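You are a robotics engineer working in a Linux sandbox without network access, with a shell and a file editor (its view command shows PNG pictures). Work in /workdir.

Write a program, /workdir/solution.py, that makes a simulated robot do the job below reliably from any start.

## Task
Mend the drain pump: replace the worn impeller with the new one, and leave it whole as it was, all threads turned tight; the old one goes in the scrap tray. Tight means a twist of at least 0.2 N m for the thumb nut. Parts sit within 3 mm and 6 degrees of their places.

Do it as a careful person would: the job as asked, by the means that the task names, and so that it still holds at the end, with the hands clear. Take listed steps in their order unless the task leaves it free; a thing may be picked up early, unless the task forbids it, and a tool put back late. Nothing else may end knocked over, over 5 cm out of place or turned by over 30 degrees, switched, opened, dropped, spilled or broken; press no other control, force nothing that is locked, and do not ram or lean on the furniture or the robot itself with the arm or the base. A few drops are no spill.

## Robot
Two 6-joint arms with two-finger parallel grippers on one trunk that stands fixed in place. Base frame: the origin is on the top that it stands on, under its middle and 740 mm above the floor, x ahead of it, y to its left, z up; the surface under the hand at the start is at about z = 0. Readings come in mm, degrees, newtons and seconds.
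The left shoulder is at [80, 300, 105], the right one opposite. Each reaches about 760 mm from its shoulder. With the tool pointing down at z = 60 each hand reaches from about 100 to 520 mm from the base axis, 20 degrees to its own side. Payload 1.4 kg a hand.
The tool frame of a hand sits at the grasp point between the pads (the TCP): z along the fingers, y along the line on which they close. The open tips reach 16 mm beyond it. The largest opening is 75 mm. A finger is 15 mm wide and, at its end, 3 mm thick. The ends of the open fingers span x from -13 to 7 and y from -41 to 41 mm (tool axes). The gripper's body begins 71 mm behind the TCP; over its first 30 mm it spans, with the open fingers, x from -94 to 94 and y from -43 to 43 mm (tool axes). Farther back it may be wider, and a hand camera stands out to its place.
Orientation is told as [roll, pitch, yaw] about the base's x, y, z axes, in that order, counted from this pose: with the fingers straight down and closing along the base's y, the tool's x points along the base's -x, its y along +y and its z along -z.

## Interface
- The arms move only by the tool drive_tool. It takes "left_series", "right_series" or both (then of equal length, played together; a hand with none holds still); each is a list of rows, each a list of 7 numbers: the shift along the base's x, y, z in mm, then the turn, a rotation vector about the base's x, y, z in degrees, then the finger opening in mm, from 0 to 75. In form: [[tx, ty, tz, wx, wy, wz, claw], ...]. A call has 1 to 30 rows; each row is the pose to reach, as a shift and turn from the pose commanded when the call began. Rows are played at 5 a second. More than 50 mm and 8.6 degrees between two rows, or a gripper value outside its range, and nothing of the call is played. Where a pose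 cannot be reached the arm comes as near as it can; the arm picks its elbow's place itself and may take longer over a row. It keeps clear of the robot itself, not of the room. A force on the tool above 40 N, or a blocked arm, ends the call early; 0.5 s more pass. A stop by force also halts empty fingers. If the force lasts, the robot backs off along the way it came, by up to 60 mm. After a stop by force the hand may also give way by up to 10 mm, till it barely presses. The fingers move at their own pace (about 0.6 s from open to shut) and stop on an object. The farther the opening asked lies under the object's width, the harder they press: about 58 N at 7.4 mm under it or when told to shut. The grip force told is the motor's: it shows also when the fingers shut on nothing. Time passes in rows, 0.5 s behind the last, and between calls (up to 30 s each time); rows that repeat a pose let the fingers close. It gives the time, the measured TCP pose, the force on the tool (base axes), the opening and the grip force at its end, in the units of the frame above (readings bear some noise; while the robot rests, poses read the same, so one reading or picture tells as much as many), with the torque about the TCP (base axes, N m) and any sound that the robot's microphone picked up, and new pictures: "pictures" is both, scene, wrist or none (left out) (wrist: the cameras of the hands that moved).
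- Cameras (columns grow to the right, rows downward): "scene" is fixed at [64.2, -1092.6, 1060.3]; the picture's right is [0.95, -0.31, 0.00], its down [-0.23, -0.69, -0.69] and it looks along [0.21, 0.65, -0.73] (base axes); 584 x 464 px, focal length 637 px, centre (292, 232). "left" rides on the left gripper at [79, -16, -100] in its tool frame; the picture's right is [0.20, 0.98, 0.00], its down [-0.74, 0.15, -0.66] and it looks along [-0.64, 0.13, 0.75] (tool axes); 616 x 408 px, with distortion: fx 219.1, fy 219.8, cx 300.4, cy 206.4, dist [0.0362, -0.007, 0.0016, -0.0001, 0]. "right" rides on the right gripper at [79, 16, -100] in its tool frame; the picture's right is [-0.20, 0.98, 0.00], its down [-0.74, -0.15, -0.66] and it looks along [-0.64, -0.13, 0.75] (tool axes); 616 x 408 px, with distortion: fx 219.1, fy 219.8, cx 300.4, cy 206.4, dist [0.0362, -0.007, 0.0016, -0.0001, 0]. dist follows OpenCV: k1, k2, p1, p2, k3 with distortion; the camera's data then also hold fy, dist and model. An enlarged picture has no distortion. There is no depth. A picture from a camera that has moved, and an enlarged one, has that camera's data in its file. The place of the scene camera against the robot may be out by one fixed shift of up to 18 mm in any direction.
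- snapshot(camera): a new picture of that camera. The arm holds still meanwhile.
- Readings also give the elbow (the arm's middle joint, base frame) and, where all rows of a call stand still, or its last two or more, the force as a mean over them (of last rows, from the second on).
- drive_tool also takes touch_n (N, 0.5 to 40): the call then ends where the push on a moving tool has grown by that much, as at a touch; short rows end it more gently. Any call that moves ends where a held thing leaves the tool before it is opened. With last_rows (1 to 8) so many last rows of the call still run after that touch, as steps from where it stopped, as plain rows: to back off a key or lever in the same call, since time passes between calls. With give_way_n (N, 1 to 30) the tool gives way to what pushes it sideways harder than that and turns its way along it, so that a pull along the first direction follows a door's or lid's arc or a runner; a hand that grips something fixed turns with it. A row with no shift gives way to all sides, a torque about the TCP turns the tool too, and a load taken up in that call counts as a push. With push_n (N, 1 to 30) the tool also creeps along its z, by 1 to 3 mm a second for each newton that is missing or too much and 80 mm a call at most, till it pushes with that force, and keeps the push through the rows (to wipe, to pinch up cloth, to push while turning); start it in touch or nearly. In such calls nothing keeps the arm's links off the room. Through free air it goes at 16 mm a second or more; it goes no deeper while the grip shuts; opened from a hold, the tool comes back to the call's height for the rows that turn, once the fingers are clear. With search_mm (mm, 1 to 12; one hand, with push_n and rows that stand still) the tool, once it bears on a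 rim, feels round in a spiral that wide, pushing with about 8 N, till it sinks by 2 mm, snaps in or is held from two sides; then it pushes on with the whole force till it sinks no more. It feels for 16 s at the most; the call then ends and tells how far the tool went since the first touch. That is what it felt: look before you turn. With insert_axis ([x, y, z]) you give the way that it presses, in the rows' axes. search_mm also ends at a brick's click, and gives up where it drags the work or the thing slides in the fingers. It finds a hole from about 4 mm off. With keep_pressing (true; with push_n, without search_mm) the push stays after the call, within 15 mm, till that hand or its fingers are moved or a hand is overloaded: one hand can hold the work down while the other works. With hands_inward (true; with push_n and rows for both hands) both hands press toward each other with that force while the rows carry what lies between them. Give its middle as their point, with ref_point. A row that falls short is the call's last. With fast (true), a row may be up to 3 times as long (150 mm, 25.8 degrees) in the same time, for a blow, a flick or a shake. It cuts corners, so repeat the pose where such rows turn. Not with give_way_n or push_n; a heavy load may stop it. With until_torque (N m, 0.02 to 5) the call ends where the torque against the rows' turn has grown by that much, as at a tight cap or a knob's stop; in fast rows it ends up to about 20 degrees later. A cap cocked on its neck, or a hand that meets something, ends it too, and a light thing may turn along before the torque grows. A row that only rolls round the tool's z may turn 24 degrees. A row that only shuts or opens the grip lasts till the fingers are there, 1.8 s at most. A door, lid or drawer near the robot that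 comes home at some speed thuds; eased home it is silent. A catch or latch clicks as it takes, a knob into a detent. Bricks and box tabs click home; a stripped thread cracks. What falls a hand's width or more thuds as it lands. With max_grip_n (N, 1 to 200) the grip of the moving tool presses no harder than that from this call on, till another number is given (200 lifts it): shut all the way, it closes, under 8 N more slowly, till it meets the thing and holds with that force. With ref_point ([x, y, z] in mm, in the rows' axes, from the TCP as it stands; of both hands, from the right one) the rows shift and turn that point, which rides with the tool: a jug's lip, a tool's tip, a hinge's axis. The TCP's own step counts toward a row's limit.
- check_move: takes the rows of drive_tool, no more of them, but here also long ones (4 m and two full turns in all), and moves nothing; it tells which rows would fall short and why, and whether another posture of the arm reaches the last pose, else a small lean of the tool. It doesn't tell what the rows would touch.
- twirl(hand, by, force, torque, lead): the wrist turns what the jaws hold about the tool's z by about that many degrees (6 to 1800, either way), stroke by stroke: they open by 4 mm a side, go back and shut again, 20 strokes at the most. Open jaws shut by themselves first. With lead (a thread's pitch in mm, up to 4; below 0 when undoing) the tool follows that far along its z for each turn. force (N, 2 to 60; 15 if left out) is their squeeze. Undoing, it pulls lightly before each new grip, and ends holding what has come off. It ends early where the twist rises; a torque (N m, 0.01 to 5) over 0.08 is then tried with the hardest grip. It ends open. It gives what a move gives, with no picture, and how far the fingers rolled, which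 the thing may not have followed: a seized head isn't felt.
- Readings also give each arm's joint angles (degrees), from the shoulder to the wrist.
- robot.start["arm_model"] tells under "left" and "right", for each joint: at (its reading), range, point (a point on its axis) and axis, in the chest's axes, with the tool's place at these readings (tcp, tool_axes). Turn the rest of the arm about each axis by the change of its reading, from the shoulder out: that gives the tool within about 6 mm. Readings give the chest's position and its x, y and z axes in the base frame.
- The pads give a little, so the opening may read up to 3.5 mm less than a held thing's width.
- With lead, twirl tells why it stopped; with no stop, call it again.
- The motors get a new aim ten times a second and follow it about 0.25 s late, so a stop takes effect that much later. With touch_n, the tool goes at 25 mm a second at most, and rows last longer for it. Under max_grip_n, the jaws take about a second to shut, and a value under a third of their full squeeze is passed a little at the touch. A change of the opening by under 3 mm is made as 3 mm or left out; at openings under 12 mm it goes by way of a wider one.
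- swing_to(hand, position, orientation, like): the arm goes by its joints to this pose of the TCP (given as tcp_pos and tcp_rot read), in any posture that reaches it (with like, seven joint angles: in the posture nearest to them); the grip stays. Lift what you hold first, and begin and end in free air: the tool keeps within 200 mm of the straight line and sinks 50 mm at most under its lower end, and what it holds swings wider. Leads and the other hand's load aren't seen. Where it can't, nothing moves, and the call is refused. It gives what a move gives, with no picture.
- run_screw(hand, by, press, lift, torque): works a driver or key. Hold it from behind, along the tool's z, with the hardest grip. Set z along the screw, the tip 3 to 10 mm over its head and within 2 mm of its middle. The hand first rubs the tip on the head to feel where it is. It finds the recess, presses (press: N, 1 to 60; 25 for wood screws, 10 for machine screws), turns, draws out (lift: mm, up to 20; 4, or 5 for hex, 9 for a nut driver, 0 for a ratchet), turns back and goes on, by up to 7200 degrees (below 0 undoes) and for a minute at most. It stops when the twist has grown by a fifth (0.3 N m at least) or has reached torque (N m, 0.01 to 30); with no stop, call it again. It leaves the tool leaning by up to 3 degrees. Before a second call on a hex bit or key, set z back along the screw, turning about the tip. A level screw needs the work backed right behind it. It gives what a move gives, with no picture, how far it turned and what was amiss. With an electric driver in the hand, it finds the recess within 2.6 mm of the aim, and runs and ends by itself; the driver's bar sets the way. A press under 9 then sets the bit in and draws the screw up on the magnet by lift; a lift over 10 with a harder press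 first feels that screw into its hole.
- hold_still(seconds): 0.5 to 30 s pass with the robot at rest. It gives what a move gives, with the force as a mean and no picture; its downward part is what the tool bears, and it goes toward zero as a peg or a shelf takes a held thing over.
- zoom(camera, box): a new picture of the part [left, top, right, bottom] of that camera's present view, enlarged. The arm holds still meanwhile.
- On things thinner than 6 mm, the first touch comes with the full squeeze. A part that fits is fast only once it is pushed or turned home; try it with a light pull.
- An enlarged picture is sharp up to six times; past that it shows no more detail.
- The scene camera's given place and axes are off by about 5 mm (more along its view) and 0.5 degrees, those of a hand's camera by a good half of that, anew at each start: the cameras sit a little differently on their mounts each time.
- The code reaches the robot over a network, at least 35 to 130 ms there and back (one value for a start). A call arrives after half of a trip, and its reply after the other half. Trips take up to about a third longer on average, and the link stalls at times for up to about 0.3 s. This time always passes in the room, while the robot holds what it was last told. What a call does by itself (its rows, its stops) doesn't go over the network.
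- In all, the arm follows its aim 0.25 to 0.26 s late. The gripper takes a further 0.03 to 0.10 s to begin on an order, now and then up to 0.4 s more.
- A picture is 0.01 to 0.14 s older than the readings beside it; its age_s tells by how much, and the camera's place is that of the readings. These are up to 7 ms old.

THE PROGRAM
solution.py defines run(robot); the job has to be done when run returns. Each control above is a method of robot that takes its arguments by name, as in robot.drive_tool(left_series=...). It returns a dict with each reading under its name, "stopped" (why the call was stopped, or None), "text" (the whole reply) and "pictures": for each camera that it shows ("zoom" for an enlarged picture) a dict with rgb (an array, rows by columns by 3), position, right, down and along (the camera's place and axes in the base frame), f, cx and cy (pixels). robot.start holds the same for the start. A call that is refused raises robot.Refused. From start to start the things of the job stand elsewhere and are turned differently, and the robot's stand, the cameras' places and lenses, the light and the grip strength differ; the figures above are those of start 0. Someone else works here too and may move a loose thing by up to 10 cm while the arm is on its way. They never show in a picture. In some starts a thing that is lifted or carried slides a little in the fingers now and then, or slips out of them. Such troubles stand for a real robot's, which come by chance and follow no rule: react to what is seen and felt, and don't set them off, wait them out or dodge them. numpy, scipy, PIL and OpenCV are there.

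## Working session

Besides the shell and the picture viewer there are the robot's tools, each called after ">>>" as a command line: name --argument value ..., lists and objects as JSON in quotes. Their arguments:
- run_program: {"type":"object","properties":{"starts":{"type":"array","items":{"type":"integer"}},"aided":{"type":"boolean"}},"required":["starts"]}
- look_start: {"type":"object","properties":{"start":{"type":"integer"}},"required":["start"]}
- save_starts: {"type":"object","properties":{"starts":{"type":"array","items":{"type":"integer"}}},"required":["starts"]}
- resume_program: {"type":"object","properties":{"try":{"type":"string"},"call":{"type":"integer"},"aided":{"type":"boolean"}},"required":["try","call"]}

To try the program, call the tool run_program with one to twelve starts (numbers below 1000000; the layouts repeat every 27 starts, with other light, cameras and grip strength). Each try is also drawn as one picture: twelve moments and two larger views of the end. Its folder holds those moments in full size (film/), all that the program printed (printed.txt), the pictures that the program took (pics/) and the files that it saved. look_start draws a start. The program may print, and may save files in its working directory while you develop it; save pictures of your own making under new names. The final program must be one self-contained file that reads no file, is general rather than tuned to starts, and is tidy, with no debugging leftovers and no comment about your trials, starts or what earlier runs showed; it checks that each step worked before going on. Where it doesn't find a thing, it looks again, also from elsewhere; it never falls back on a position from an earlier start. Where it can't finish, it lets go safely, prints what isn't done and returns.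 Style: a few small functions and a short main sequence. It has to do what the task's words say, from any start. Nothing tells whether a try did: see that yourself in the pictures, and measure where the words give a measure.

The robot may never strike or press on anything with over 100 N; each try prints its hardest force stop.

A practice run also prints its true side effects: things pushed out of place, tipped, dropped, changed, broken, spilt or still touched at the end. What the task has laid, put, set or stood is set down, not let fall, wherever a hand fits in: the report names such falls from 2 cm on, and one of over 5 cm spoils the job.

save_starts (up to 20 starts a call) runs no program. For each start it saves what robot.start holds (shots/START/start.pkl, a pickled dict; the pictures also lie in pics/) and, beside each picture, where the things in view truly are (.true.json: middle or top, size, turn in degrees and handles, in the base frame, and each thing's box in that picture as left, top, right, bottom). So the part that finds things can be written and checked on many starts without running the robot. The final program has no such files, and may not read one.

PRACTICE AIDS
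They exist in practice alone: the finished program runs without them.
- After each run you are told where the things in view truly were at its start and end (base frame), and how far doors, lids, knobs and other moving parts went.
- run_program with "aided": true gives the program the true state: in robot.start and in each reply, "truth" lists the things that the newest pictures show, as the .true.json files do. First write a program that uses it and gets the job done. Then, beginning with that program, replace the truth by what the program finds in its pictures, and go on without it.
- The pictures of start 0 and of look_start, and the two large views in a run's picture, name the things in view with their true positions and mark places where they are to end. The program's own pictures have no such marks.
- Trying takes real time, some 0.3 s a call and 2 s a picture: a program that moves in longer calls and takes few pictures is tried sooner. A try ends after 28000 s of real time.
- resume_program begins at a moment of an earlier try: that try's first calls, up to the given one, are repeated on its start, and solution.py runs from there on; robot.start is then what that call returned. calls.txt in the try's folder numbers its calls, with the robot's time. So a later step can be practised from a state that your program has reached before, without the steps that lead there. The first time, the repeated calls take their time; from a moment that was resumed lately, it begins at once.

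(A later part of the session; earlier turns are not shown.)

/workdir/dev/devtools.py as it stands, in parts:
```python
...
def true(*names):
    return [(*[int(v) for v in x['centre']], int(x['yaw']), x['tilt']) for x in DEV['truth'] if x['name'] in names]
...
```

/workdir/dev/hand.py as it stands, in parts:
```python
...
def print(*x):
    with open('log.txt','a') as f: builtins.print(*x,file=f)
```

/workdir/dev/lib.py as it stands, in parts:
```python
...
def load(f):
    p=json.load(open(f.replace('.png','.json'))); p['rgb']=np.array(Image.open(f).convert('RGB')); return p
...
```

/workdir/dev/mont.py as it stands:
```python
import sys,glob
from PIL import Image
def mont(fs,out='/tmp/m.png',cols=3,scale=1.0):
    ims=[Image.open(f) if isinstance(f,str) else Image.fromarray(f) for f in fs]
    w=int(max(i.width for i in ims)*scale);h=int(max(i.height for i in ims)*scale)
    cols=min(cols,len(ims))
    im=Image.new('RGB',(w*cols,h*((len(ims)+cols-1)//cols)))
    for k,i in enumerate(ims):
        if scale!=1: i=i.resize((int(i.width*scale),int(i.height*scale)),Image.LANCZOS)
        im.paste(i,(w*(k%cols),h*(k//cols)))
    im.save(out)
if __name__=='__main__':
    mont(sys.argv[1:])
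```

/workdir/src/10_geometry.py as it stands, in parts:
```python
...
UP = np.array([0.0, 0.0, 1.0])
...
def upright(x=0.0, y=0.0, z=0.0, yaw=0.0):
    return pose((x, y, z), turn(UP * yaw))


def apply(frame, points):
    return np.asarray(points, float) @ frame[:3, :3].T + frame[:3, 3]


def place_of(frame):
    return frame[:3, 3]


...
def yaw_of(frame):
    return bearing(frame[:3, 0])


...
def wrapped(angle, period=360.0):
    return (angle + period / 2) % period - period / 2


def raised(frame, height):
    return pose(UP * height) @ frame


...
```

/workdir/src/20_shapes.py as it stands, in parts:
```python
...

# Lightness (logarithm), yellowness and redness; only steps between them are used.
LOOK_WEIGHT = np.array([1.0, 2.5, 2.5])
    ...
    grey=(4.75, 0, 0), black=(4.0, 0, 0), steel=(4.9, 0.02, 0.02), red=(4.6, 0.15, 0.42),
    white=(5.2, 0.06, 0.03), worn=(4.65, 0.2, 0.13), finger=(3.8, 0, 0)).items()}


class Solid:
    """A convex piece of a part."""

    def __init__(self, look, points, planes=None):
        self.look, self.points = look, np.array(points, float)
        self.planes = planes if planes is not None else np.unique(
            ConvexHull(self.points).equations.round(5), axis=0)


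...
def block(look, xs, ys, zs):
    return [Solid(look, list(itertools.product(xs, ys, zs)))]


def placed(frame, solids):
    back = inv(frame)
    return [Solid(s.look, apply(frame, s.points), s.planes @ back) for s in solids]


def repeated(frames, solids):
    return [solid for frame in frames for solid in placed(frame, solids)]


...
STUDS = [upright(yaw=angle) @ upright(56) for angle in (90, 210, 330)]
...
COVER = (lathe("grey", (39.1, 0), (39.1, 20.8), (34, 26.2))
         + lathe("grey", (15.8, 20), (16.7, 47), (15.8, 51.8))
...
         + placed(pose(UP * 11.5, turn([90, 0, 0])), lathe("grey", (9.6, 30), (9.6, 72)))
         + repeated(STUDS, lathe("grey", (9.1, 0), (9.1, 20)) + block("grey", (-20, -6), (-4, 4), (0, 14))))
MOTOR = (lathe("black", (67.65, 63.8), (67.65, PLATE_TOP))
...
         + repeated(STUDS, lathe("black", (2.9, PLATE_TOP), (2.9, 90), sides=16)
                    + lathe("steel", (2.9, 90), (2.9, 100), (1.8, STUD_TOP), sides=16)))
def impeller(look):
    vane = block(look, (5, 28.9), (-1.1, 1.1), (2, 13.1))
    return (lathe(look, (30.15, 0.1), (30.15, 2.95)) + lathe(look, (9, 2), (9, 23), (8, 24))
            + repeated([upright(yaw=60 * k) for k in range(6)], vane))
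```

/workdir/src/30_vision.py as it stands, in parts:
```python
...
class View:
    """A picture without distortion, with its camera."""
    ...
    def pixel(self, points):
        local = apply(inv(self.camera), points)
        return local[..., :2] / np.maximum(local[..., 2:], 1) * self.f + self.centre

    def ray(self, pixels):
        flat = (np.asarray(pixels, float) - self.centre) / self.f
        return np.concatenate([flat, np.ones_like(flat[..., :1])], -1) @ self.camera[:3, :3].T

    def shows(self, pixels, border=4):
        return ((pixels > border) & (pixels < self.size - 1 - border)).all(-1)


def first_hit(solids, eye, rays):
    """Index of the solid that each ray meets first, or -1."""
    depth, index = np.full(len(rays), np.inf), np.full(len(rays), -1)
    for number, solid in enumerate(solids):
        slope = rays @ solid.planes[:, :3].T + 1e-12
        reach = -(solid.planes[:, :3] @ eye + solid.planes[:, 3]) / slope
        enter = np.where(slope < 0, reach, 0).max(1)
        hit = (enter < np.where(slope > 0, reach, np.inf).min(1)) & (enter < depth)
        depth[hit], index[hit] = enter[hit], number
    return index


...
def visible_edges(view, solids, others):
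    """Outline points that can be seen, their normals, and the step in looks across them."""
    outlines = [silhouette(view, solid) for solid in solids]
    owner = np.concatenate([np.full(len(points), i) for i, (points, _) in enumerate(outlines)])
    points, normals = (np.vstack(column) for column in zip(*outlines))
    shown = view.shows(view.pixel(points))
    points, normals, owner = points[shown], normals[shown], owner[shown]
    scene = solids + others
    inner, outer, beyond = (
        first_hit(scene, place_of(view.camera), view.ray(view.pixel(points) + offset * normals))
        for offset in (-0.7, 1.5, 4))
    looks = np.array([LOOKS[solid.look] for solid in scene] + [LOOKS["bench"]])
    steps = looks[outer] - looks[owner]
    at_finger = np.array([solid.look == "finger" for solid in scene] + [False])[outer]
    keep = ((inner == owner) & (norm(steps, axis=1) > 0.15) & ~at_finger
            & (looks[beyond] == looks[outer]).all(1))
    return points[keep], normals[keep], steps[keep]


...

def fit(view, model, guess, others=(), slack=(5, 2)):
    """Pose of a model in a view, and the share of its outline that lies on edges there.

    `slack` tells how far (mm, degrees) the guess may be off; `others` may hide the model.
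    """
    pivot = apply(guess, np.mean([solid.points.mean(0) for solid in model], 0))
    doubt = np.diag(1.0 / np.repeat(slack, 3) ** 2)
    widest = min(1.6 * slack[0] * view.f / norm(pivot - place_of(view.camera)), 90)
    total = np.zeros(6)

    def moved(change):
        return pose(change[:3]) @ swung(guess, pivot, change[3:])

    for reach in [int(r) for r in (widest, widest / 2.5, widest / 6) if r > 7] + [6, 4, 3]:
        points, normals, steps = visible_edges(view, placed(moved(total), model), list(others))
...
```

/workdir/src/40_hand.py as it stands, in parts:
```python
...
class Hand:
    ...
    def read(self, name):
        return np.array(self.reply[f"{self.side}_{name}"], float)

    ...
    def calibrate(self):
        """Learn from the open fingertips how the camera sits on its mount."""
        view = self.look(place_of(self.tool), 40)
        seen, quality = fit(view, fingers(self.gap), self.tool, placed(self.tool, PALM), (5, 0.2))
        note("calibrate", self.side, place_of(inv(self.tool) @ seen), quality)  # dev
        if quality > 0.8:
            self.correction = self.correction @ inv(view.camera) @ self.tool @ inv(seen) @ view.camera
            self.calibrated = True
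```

View /tmp/m.png

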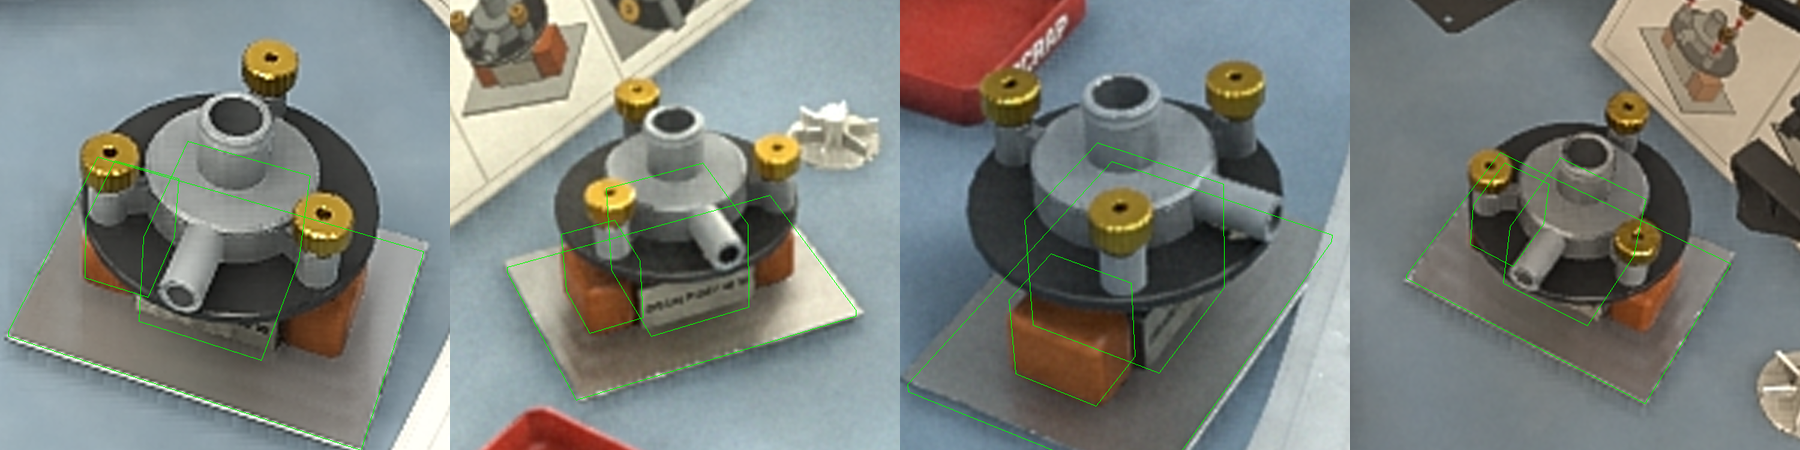

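```bash
cd /workdir; cat >> src/20_shapes.py <<'EOF'
STAND = (block("steel", (-85, 85), (-60, 60), (0, 4)) + block("copper", (-62, 62), (-20, 20), (8, 50))
         + block("grey", (-30, 30), (-32, 32), (4, 63)))
TRAY = block("red", (-57, 57), (-57, 57), (0, 4)) + repeated(
    [upright(yaw=90 * k) for k in range(4)], block("red", (56, 60), (-54, 54), (0, 28)))
LEAFLET = [Solid("paper", [(x, y + thick, z) for x in (-210, 210) for y, z in ((-96, 0), (38, 265)) for thick in (0, 2)])]


EOF
python3 - <<'EOF'
s=open('src/20_shapes.py').read()
s=s.replace('finger=(3.8, 0, 0))','finger=(3.8, 0, 0),\n    copper=(4.5, 0.3, 0.3), paper=(5.2, 0.07, 0.03))')
open('src/20_shapes.py','w').write(s)
EOF
cat > dev/data.py <<'EOF'
def cases():
    """yield name, [(camera, View)], truth dict"""
    for s in range(40):
        st=pickle.load(open(f'shots/{s}/start.pkl','rb')); T={}
        for c in('scene','left','right'):
            for x in json.load(open(f'shots/{s}/pics/000_{c}.true.json'))['things']: T[x['name']]=x
        pics=list(st['pictures'].items())
        f=f'runs/023_start{s}/survey.pkl'
        if os.path.exists(f):
            p,tr,_=pickle.load(open(f,'rb')); pics+=p[3:6]; T.update({x['name']:x for x in tr})
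        if 'scrap tray' not in T and 'pump scrap' in T: T['scrap tray']=dict(centre=T['pump scrap']['top'],yaw=T['pump scrap']['yaw'])
        yield s,[(c,View(p)) for c,p in pics],{k:upright(*x['centre'][:2],0,x['yaw']) for k,x in T.items() if 'centre' in x}
WHOLE=MOTOR+STAND+placed(upright(z=70),COVER)+repeated([raised(S,90) for S in STUDS],NUT)
MODELS={'drain pump motor':WHOLE,'new impeller':impeller('white'),'scrap tray':TRAY,'leaflet':LEAFLET}
EOF
cat > /tmp/t.py <<'EOF'
exec(open('/workdir/dev/lib.py').read()); exec(open('dev/data.py').read())
G=np.array([(x,y,0) for x in range(100,620,15) for y in range(-620,620,15)],float)
def bench_look(v):
    px=v.pixel(G); px=px[v.shows(px)].astype(int); L=v.looks[px[:,1],px[:,0]]
    b=-L[:,1:].sum(1); t=np.median(L[b>np.percentile(b,75)],0)
    for _ in range(3): t=np.median(L[norm((L-t)*(.3,1,1),axis=1)<.13],0)
    return t
S={};B=[]
for s,views,T in cases():
    for c,v in views:
        b=bench_look(v); B.append(b/LOOK_WEIGHT)
        for n,m in MODELS.items():
            if n not in T or not v.shows(v.pixel(apply(T[n],UP*20)),30): continue
            F,q=fit(v,m,T[n],[],(15,1))
            S.setdefault('q '+n+c[0].replace('r','l'),[]).append([q,0,0])
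            if q<.6: continue
            sol=placed(F,m); px=v.pixel(np.vstack([x.points for x in sol])); lo,hi=px.min(0).clip(0).astype(int),np.minimum(px.max(0),v.size-1).astype(int)
            st=max(1,(hi-lo).max()//60); uv=np.stack(np.meshgrid(np.arange(lo[0],hi[0],st),np.arange(lo[1],hi[1],st)),-1).reshape(-1,2)
            hit=first_hit(sol,place_of(v.camera),v.ray(uv)); names=np.array([x.look for x in sol]+['bench'])[hit]
            for k in set(names):
                d=(v.looks[uv[names==k,1],uv[names==k,0]]-b)/LOOK_WEIGHT; S.setdefault(k,[]).extend(d[np.random.randint(len(d),size=30)])
np.set_printoptions(precision=2)
print('benchabs',np.percentile(B,[0,10,50,90,100],axis=0).T.tolist())
for k,d in S.items(): print(k,len(d),*np.percentile(d,[15,50,85],axis=0).T)
EOF
time python3 /tmp/t.py
```

```text
benchabs [[3.931149482727051, 4.787748861312866, 4.979222059249878, 5.1294807434082035, 5.352700233459473], [-0.11346821784973145, -0.04110685288906098, -0.024898377060890195, -0.0074988380074501, 0.000506348442286253], [-0.12404506206512451, -0.06449626564979553, -0.04474406242370606, -0.02592149257659912, -0.008673971891403199]]
q drain pump motors 48 [0.66 0.77 0.89] [0. 0. 0.] [0. 0. 0.]
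black 1590 [-1.22 -0.96 -0.69] [0.03 0.05 0.06] [0.04 0.06 0.07]
steel 1590 [-0.55 -0.3  -0.01] [0.03 0.06 0.07] [0.05 0.07 0.1 ]
copper 1440 [-0.97 -0.65 -0.45] [0.18 0.27 0.31] [0.24 0.3  0.32]
bench 4800 [-0.29 -0.06  0.04] [-0.    0.    0.04] [-0.    0.01  0.04]
bore 1590 [-1.07 -0.68 -0.4 ] [0.37 0.45 0.51] [0.17 0.19 0.22]
grey 1590 [-0.65 -0.26 -0.03] [0.03 0.04 0.06] [0.04 0.05 0.06]
brass 1590 [-0.8  -0.46 -0.14] [0.2  0.38 0.48] [0.11 0.15 0.18]
q new impellers 48 [0.42 0.91 1.  ] [0. 0. 0.] [0. 0. 0.]
white 1710 [-0.11  0.11  0.32] [0.06 0.08 0.09] [0.06 0.07 0.08]
q scrap trays 48 [0.39 0.48 0.65] [0. 0. 0.] [0. 0. 0.]
q leaflets 30 [0.54 0.65 0.77] [0. 0. 0.] [0. 0. 0.]
paper 720 [-0.75  0.07  0.33] [0.06 0.08 0.09] [0.06 0.07 0.08]
q scrap trayl 21 [0.59 0.67 0.77] [0. 0. 0.] [0. 0. 0.]
red 780 [-0.8  -0.46 -0.29] [0.08 0.1  0.13] [0.38 0.45 0.49]
q leafletl 31 [0.   0.34 0.59] [0. 0. 0.] [0. 0. 0.]
q drain pump motorl 24 [0.15 0.52 0.8 ] [0. 0. 0.] [0. 0. 0.]
q new impellerl 32 [0.15 0.81 0.93] [0. 0. 0.] [0. 0. 0.]
real	0m10.169s
user	0m18.975s
sys	0m0.167s
```

```bash
cd /workdir; python3 - <<'EOF'
s=open('src/20_shapes.py').read()
a=s.index('# Lightness (log'); b=s.index('class Solid')
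s=s[:a]+'''# Lightness (logarithm), yellowness and redness, counted from those of the bench.
LOOK_WEIGHT = np.array([1.0, 2.5, 2.5])
LOOKS = {name: np.array(look) * LOOK_WEIGHT for name, look in dict(
    bench=(0, 0, 0), brass=(-0.4, 0.5, 0.17), bore=(-1.3, 0.42, 0.19), grey=(-0.18, 0.045, 0.05),
    black=(-0.92, 0.045, 0.055), steel=(-0.1, 0.055, 0.065), red=(-0.4, 0.14, 0.45),
    white=(0.25, 0.08, 0.07), worn=(-0.25, 0.23, 0.19), copper=(-0.65, 0.28, 0.3),
    finger=(-1.1, 0.045, 0.055)).items()}


'''+s[b:]
s=s.replace('Solid("paper"','Solid("white"')
open('src/20_shapes.py','w').write(s)
s=open('src/30_vision.py').read()
s=s.replace('''    """Index of the solid that each ray meets first, or -1."""''','''    """Index of the solid that each ray meets first (or -1), and how far along the ray."""''')
s=s.replace("    return index\n","    return index, depth\n")
s=s.replace("view.ray(view.pixel(points) + offset * normals))\n","view.ray(view.pixel(points) + offset * normals))[0]\n")
s=s.replace("slack=(5, 2)):","slack=(5, 2, 2)):").replace("np.repeat(slack, 3)","np.repeat(slack, (3, 2, 1))")
s=s.replace("`slack` tells how far (mm, degrees) the guess may be off;","`slack` tells how far the guess may be off in place, tilt and yaw;")
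open('src/30_vision.py','w').write(s)
s=open('src/40_hand.py').read()
s=s.replace("(5, 0.2))","(5, 0.2, 0.2))")
open('src/40_hand.py','w').write(s)
EOF
cat > src/35_search.py <<'EOF'
# ---------------------------------------------------------------- searching the bench

CELL = 5.0
CELLS = np.stack(np.meshgrid(np.arange(-50, 900, CELL), np.arange(-800, 800, CELL), 0.0, indexing="ij"), -1)[:, :, 0]


def on_cells(view, image, height=0.0, outside=0.0):
    """An image of the view, laid out on the level plane at a height."""
    at = view.pixel(CELLS + UP * height).astype(np.float32)
    return cv2.remap(image, at[..., 0], at[..., 1], cv2.INTER_LINEAR, borderValue=(outside,) * 3)


def bench_look(view):
    """The colour of the bench: the commonest bluish one in front of the robot."""
    ahead = (abs(CELLS - (360, 0, 0)) < (260, 620, 1)).all(-1) & view.shows(view.pixel(CELLS))
    looks = on_cells(view, view.looks)[ahead]
    if len(looks) < 100:
        return np.full(3, 99.0)
    warmth = looks[:, 1:].sum(1)
    typical = np.median(looks[warmth <= np.percentile(warmth, 25)], 0)
    for _ in range(3):
        distance = norm((looks - typical) * (0.3, 1, 1), axis=1)
        typical = np.median(looks[distance <= max(0.13, distance.min())], 0)
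    return typical


def likeness(view, bench, name):
    """For each pixel, from 0 to 1, how much it looks like a material."""
    spread = np.append(0.4, 0.055 + 0.3 * abs(LOOKS[name][1:]))
    return np.exp(-0.5 * (((view.looks - bench - LOOKS[name]) / spread) ** 2).sum(2)).astype(np.float32)


def top_view(model):
    """Some points on top of a model and on the bench round it, by material."""
    low, high = (bound(np.vstack([solid.points for solid in model]), 0) for bound in (np.min, np.max))
    margin = 12 + 0.04 * norm(high - low)
    eye = UP * 1e5
    rays = np.random.default_rng(0).uniform(low - margin, high + margin, (1500, 3)) * (1, 1, 0) - eye
    index, depth = first_hit(model, eye, rays)
    points = eye + rays * np.minimum(depth, 1)[:, None]
    names = np.array([solid.look for solid in model] + ["bench"])[index]
    return {name: points[names == name][:24] for name in sorted(set(names)) if (names == name).sum() > 20}


def search(view, model, yaws):
    """For each cell: how well the model's colours match when it stands there, and at which yaw."""
    bench, samples, edge = bench_look(view), top_view(model), 60
    levels = {}
    for name, points in samples.items():
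        image = likeness(view, bench, name)
        for level in set(np.rint(points[:, 2] / CELL)):
            levels[name, level] = np.pad(on_cells(view, image, level * CELL), edge)
    rows, columns = CELLS.shape[:2]
    scores = np.ones((len(yaws), rows, columns), np.float32)
    for score, yaw in zip(scores, yaws):
        for name, points in samples.items():
            steps = np.rint(apply(upright(yaw=yaw), points) / CELL).astype(int) + (edge, edge, 0)
            score *= sum(levels[name, k][i:i + rows, j:j + columns] for i, j, k in steps) / len(steps) + 0.02
    return scores.max(0) ** (1 / len(samples)), np.array(yaws)[scores.argmax(0)]


EOF
cat > /tmp/t.py <<'EOF'
exec(open('/workdir/dev/lib.py').read()); exec(open('dev/data.py').read())
Y={'drain pump motor':np.arange(0,360,10),'new impeller':[0],'scrap tray':np.arange(0,90,15),'leaflet':np.arange(0,360,6)}
for s,views,T in cases():
    if s>26: break
    out='%2d '%s
    for n,m in MODELS.items():
        best=[];false=0
        for c,v in views:
            sc,yw=search(v,m,Y[n]); k=np.unravel_index(sc.argmax(),sc.shape)
            if n in T:
                d=norm(CELLS-place_of(T[n]),axis=-1); false=max(false,sc[d>(90 if n=='leaflet' else 60)].max())
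                best.append((sc[k],c[0],d[k],wrapped(yw[k]-yaw_of(T[n]),{'scrap tray':90,'new impeller':1}.get(n,360))))
            else: best.append((sc[k],c[0],CELLS[k][0],CELLS[k][1]))
        out+='| %.2f %s %4d %4d f%.2f '%(*max(best),false)
    print(out,flush=True)
EOF
time python3 /tmp/t.py
```

```text
 0 | 0.58 s   17 -115 f0.42 | 0.93 s   12    0 f0.67 | 0.67 r   35   -2 f0.59 | 0.72 s  144 -134 f0.72 
 1 | 0.63 s    3 -123 f0.44 | 0.85 s    6    0 f0.77 | 0.87 s    5   15 f0.60 | 0.75 s  580 -285 f0.00 
 2 | 0.45 s   15  128 f0.37 | 0.89 s    7    0 f0.75 | 0.62 r   26   -8 f0.54 | 0.71 s  315 -108 f0.71 
 3 | 0.60 s    8   -1 f0.44 | 0.76 s  333    0 f0.76 | 0.83 s   34   27 f0.72 | 0.76 s  550 -295 f0.00 
 4 | 0.54 s   11 -118 f0.43 | 0.65 l  659    0 f0.65 | 0.66 r   25  -23 f0.59 | 0.75 s  161 -109 f0.75 
 5 | 0.62 s    9   -4 f0.41 | 0.89 s    5    0 f0.78 | 0.82 s   38   36 f0.69 | 0.77 s  605 -305 f0.00 
 6 | 0.59 s   10  117 f0.46 | 0.88 r   29    0 f0.78 | 0.86 s   18   17 f0.77 | 0.81 s  630 -150 f0.00 
 7 | 0.67 s    6    4 f0.47 | 0.79 s  423    0 f0.79 | 0.83 s   36   29 f0.68 | 0.85 s  590 -340 f0.00 
 8 | 0.58 s   12    0 f0.44 | 0.79 s    9    0 f0.79 | 0.81 s   16   28 f0.65 | 0.84 s  545 -285 f0.00 
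 9 | 0.57 s    4 -123 f0.46 | 0.86 l   17    0 f0.76 | 0.77 l    4   11 f0.63 | 0.80 s  135 -167 f0.80 
10 | 0.67 s    2  119 f0.46 | 0.94 s    9    0 f0.57 | 0.80 s   34   14 f0.73 | 0.78 s  194  176 f0.78 
11 | 0.58 r    8    9 f0.42 | 0.87 r   12    0 f0.78 | 0.84 s   11    6 f0.65 | 0.69 s   87  172 f0.68 
12 | 0.66 s   10    5 f0.42 | 0.90 r   16    0 f0.68 | 0.71 s    7    9 f0.63 | 0.74 s  100 -180 f0.74 
13 | 0.50 s   10   -8 f0.39 | 0.84 s    8    0 f0.81 | 0.72 l   20    0 f0.64 | 0.83 s  203  144 f0.83 
14 | 0.63 s   15   -2 f0.45 | 0.86 r   39    0 f0.78 | 0.81 s   32   31 f0.63 | 0.76 s  525 -180 f0.00 
15 | 0.67 s   15    2 f0.43 | 0.85 s   15    0 f0.79 | 0.74 s    8    5 f0.59 | 0.74 s  167  122 f0.74 
16 | 0.57 s   26   -7 f0.43 | 0.85 s   45    0 f0.71 | 0.69 s   42  -34 f0.66 | 0.77 s  207  166 f0.77 
17 | 0.56 s   24 -124 f0.43 | 0.88 s   25    0 f0.78 | 0.65 r   48    4 f0.60 | 0.76 s  114 -180 f0.76 
18 | 0.61 s    5   -3 f0.41 | 0.84 s    5    0 f0.76 | 0.67 s   19   13 f0.54 | 0.75 s  514   36 f0.75 
19 | 0.58 s    1   -1 f0.42 | 0.87 s    5    0 f0.83 | 0.83 s   17    8 f0.69 | 0.77 s  249  137 f0.77 
20 | 0.64 s    7   -3 f0.43 | 0.87 s    8    0 f0.64 | 0.62 s   41   29 f0.53 | 0.66 s  217  175 f0.66 
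21 | 0.63 s    8 -118 f0.40 | 0.87 s   12    0 f0.53 | 0.69 s   46    8 f0.66 | 0.73 s   80  172 f0.73 
22 | 0.63 s    2 -120 f0.44 | 0.91 s    9    0 f0.72 | 0.67 s   70   22 f0.67 | 0.75 s  439  -39 f0.75 
23 | 0.66 s    3 -125 f0.41 | 0.94 s    5    0 f0.68 | 0.56 l   43   19 f0.54 | 0.71 s  222 -123 f0.71 
24 | 0.64 s   18 -124 f0.44 | 0.81 s   17    0 f0.78 | 0.76 s   26  -19 f0.72 | 0.74 s  269  172 f0.74 
25 | 0.58 s   29  120 f0.46 | 0.87 r   42    0 f0.76 | 0.83 s   44   34 f0.72 | 0.76 r  495 -570 f0.00 
26 | 0.66 s   15    2 f0.47 | 0.80 l  562    0 f0.80 | 0.74 s   53   27 f0.69 | 0.76 s  103 -178 f0.76 
real	0m37.962s
user	0m37.668s
sys	0m0.454s
```

```bash
cd /workdir && ls && ls src dev runs && cat dev/build.sh
```

```text
__pycache__
dev
pics
runs
shots
solution.py
src
start0
tab.py
dev:
base.py
build.sh
data.py
devtools.py
e1.py
e10.py
e11.py
e12.py
e13.py
e14.py
e15.py
e16.py
e2.py
e3.py
e4.py
e5.py
e6.py
e7.py
e8.py
e9.py
hand.py
lib.py
mk.sh
mod.py
mont.py
t1.py
t2.py
vis.py

runs:
002_start1
004_start3
005_start0
006_start0
007_start1
007_start12
007_start14
007_start16
007_start18
007_start22
007_start25
007_start26
007_start4
007_start5
007_start7
007_start9
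008_start1
009_start1
010_start1
011_start1
012_start1009
012_start118
012_start28
012_start58
013_start58
014_start58
015_start58
016_start58
017_start58
018_start58
019_start58
020_start1009
020_start58
021_start58
022_start58
023_start1
023_start10
023_start13
023_start14
023_start19
023_start21
023_start23
023_start25
023_start5
023_start9

src:
10_geometry.py
20_shapes.py
30_vision.py
35_search.py
40_hand.py
#!/bin/bash
# build.sh [experiment]: dev build; build.sh final: clean build
cd /workdir
if [ "$1" = final ]; then cat src/*.py | grep -v '# dev$' > solution.py
else cat src/*.py dev/devtools.py ${1:+dev/$1.py} > solution.py; fi
python3 -m py_compile solution.py
```

```bash
cd /workdir && cat src/10_geometry.py src/20_shapes.py
```

```text
"""Replace the impeller of a drain pump.

Poses are 4x4 matrices in the base frame (mm, degrees). The arms' readings are a little
off, so every grip and every fit is lined up by a hand camera: a solid model of the part
is laid on the edges in the picture, which gives its pose relative to the fingers.
"""
import itertools

import cv2
import numpy as np
from numpy.linalg import inv, norm
from scipy.ndimage import gaussian_filter1d
from scipy.spatial import ConvexHull
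from scipy.spatial.transform import Rotation


class Trouble(Exception):
    """A step did not work."""


# ---------------------------------------------------------------- geometry

DOWN = np.diag([-1.0, 1.0, -1.0])
UP = np.array([0.0, 0.0, 1.0])
GRIP = np.array([-2.0, 0.0, 9.0])      # where the pads hold a part, in the tool frame
SHOULDER = {"left": np.array([60.0, 300.0, 105.0]), "right": np.array([60.0, -300.0, 105.0])}
UPPER_ARM, FOREARM, ELBOW_BEND, WRIST_LINK = 264.1, 252.2, 13.76, 74.0
WRIST = np.array([-44.0, 0.0, -166.3])  # where the last two axes meet, in the tool frame
JOINT_RANGE = np.array([[-140, -80, 22, -85, 8, -114], [140, 110, 168, 85, 172, 114]])


def turn(vector):
    return Rotation.from_rotvec(np.radians(vector)).as_matrix()


def turn_between(start, end):
    return np.degrees(Rotation.from_matrix(end[:3, :3] @ start[:3, :3].T).as_rotvec())


def pose(position=(0, 0, 0), rotation=np.eye(3)):
    matrix = np.eye(4)
    matrix[:3, :3], matrix[:3, 3] = rotation, position
    return matrix


def upright(x=0.0, y=0.0, z=0.0, yaw=0.0):
    return pose((x, y, z), turn(UP * yaw))


def apply(frame, points):
    return np.asarray(points, float) @ frame[:3, :3].T + frame[:3, 3]


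def place_of(frame):
    return frame[:3, 3]


def bearing(vector):
    return np.degrees(np.arctan2(vector[1], vector[0]))


def yaw_of(frame):
    return bearing(frame[:3, 0])


def tilt_of(frame):
    return np.degrees(np.arccos(np.clip(frame[2, 2], -1, 1)))


def wrapped(angle, period=360.0):
    return (angle + period / 2) % period - period / 2


def raised(frame, height):
    return pose(UP * height) @ frame


def swung(frame, centre, vector):
    """The frame turned about a point."""
    rotation = turn(vector)
    return pose(centre - rotation @ centre, rotation) @ frame


def between(start, end, share):
    return pose(place_of(start) + share * (place_of(end) - place_of(start)),
                turn(share * turn_between(start, end)) @ start[:3, :3])


def gripping(point, yaw, lean):
    """Tool pose with the pads on a point; the fingers lean toward the bearing `yaw`."""
    rotation = turn(UP * yaw) @ turn([0, -lean, 0]) @ DOWN
    return pose(point - rotation @ GRIP, rotation)


def joint_angles(side, tool):
    """The six joint angles that give a tool pose; an outstretched arm if it is too far."""
    wrist = apply(tool, WRIST) - SHOULDER[side]
    swing = bearing(wrist)
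    x, _, z = (turn(UP * -swing) @ tool[:3, :3]).T
    pitch = np.arctan2(z[0], -z[2])
    out = norm(wrist[:2]) - 20 - WRIST_LINK * np.sin(pitch)
    up = wrist[2] + WRIST_LINK * np.cos(pitch)
    span = np.clip(np.hypot(out, up), 20, UPPER_ARM + FOREARM - 0.01)
    lift = np.degrees(np.arctan2(out, up) - np.arccos(
        (UPPER_ARM ** 2 + span ** 2 - FOREARM ** 2) / (2 * UPPER_ARM * span)))
    elbow = 180 + ELBOW_BEND - np.degrees(np.arccos(
        (UPPER_ARM ** 2 + FOREARM ** 2 - span ** 2) / (2 * UPPER_ARM * FOREARM)))
    back = -np.array([np.cos(pitch), 0, np.sin(pitch)])
    roll = np.degrees(np.arctan2(np.cross(back, x) @ z, back @ x))
    return np.array([swing, lift, elbow, 180 - np.degrees(pitch) - lift - elbow,
                     90 + np.degrees(np.arcsin(z[1])), roll])


def arm_frames(side, angles):
    """Frames of the upper arm, forearm, wrist link and tool; a link runs along its z."""
    swing, lift, elbow, bend, sway, roll = angles
    upper = pose(SHOULDER[side], turn(UP * swing)) @ pose((20, 0, 0), turn([0, lift, 0]))
    fore = upper @ pose(UP * UPPER_ARM, turn([0, elbow - ELBOW_BEND, 0]))
    link = fore @ pose(UP * FOREARM, turn([0, bend + ELBOW_BEND, 0]))
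    tool = link @ pose(UP * WRIST_LINK, turn([90 - sway, 0, 0]) @ turn(UP * roll)) @ pose(-WRIST)
    return upper, fore, link, tool


def joint_room(side, tool):
    """Degrees left to the nearest end of a joint's range; negative if out of reach."""
    angles = joint_angles(side, tool)
    return min((angles - JOINT_RANGE[0]).min(), (JOINT_RANGE[1] - angles).min())


# ---------------------------------------------------------------- models of the parts

# Lightness (logarithm), yellowness and redness, counted from those of the bench.
LOOK_WEIGHT = np.array([1.0, 2.5, 2.5])
LOOKS = {name: np.array(look) * LOOK_WEIGHT for name, look in dict(
    bench=(0, 0, 0), brass=(-0.4, 0.5, 0.17), bore=(-1.3, 0.42, 0.19), grey=(-0.18, 0.045, 0.05),
    black=(-0.92, 0.045, 0.055), steel=(-0.1, 0.055, 0.065), red=(-0.4, 0.14, 0.45),
    white=(0.25, 0.08, 0.07), worn=(-0.25, 0.23, 0.19), copper=(-0.65, 0.28, 0.3),
    finger=(-1.1, 0.045, 0.055)).items()}


class Solid:
    """A convex piece of a part."""

    def __init__(self, look, points, planes=None):
        self.look, self.points = look, np.array(points, float)
        self.planes = planes if planes is not None else np.unique(
            ConvexHull(self.points).equations.round(5), axis=0)


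def lathe(look, *rings, sides=32):
    """A round solid from (radius, height) pairs."""
    angles = np.arange(sides) * 2 * np.pi / sides
    return [Solid(look, [(r * np.cos(a), r * np.sin(a), z) for r, z in rings for a in angles])]


def patch(look, radius, height):
    """A round spot of another colour on a face."""
    return lathe(look, (radius, height), (radius, height + 0.03), sides=24 if radius < 20 else 32)


def block(look, xs, ys, zs):
    return [Solid(look, list(itertools.product(xs, ys, zs)))]


def placed(frame, solids):
    back = inv(frame)
    return [Solid(s.look, apply(frame, s.points), s.planes @ back) for s in solids]


def repeated(frames, solids):
    return [solid for frame in frames for solid in placed(frame, solids)]


def fingers(gap):
    tip = [(5.7, 0, 14.7), (-5.1, 0, 14.7), (5.7, 2.9, 14.7), (-5.1, 2.9, 14.7)]
    knee = [(5.6, 0.4, -9.9), (-28.7, 0.3, -9.9), (5.6, 7.3, -9.9), (-28.7, 3, -9.9)]
    root = [(7.2, 4, -45), (-48, 2.6, -45), (7.2, 18.3, -45), (-48, 4, -45)]
    return [Solid("finger", (np.array(piece) + (0, gap / 2, 0)) * (1, side, 1))
            for side in (1, -1) for piece in (tip + knee, knee + root)]


PALM = block("finger", (-94, 15), (-70, 70), (-100, -45))
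PLATE_TOP, NUT_SEAT, STUD_TOP = 70.0, 90.0, 102.0
STUDS = [upright(yaw=angle) @ upright(56) for angle in (90, 210, 330)]
NUT = (lathe("brass", (12.7, 6), (12.7, 17.3), (12, 18)) + lathe("brass", (8, 0), (8, 6.5)) + patch("bore", 3.27, 18))
COVER = (lathe("grey", (39.1, 0), (39.1, 20.8), (34, 26.2))
         + lathe("grey", (15.8, 20), (16.7, 47), (15.8, 51.8))
         + patch("black", 11.9, 51.8)
         + placed(pose(UP * 11.5, turn([90, 0, 0])), lathe("grey", (9.6, 30), (9.6, 72)))
         + repeated(STUDS, lathe("grey", (9.1, 0), (9.1, 20)) + block("grey", (-20, -6), (-4, 4), (0, 14))))
MOTOR = (lathe("black", (67.65, 63.8), (67.65, PLATE_TOP))
         + patch("red", 37.9, PLATE_TOP) + patch("black", 34.55, PLATE_TOP + 0.03)
         + repeated(STUDS, lathe("black", (2.9, PLATE_TOP), (2.9, 90), sides=16)
                    + lathe("steel", (2.9, 90), (2.9, 100), (1.8, STUD_TOP), sides=16)))


def impeller(look):
    vane = block(look, (5, 28.9), (-1.1, 1.1), (2, 13.1))
    return (lathe(look, (30.15, 0.1), (30.15, 2.95)) + lathe(look, (9, 2), (9, 23), (8, 24))
            + repeated([upright(yaw=60 * k) for k in range(6)], vane))


STAND = (block("steel", (-85, 85), (-60, 60), (0, 4)) + block("copper", (-62, 62), (-20, 20), (8, 50))
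         + block("grey", (-30, 30), (-32, 32), (4, 63)))
TRAY = block("red", (-57, 57), (-57, 57), (0, 4)) + repeated(
    [upright(yaw=90 * k) for k in range(4)], block("red", (56, 60), (-54, 54), (0, 28)))
LEAFLET = [Solid("white", [(x, y + thick, z) for x in (-210, 210) for y, z in ((-96, 0), (38, 265)) for thick in (0, 2)])]
```

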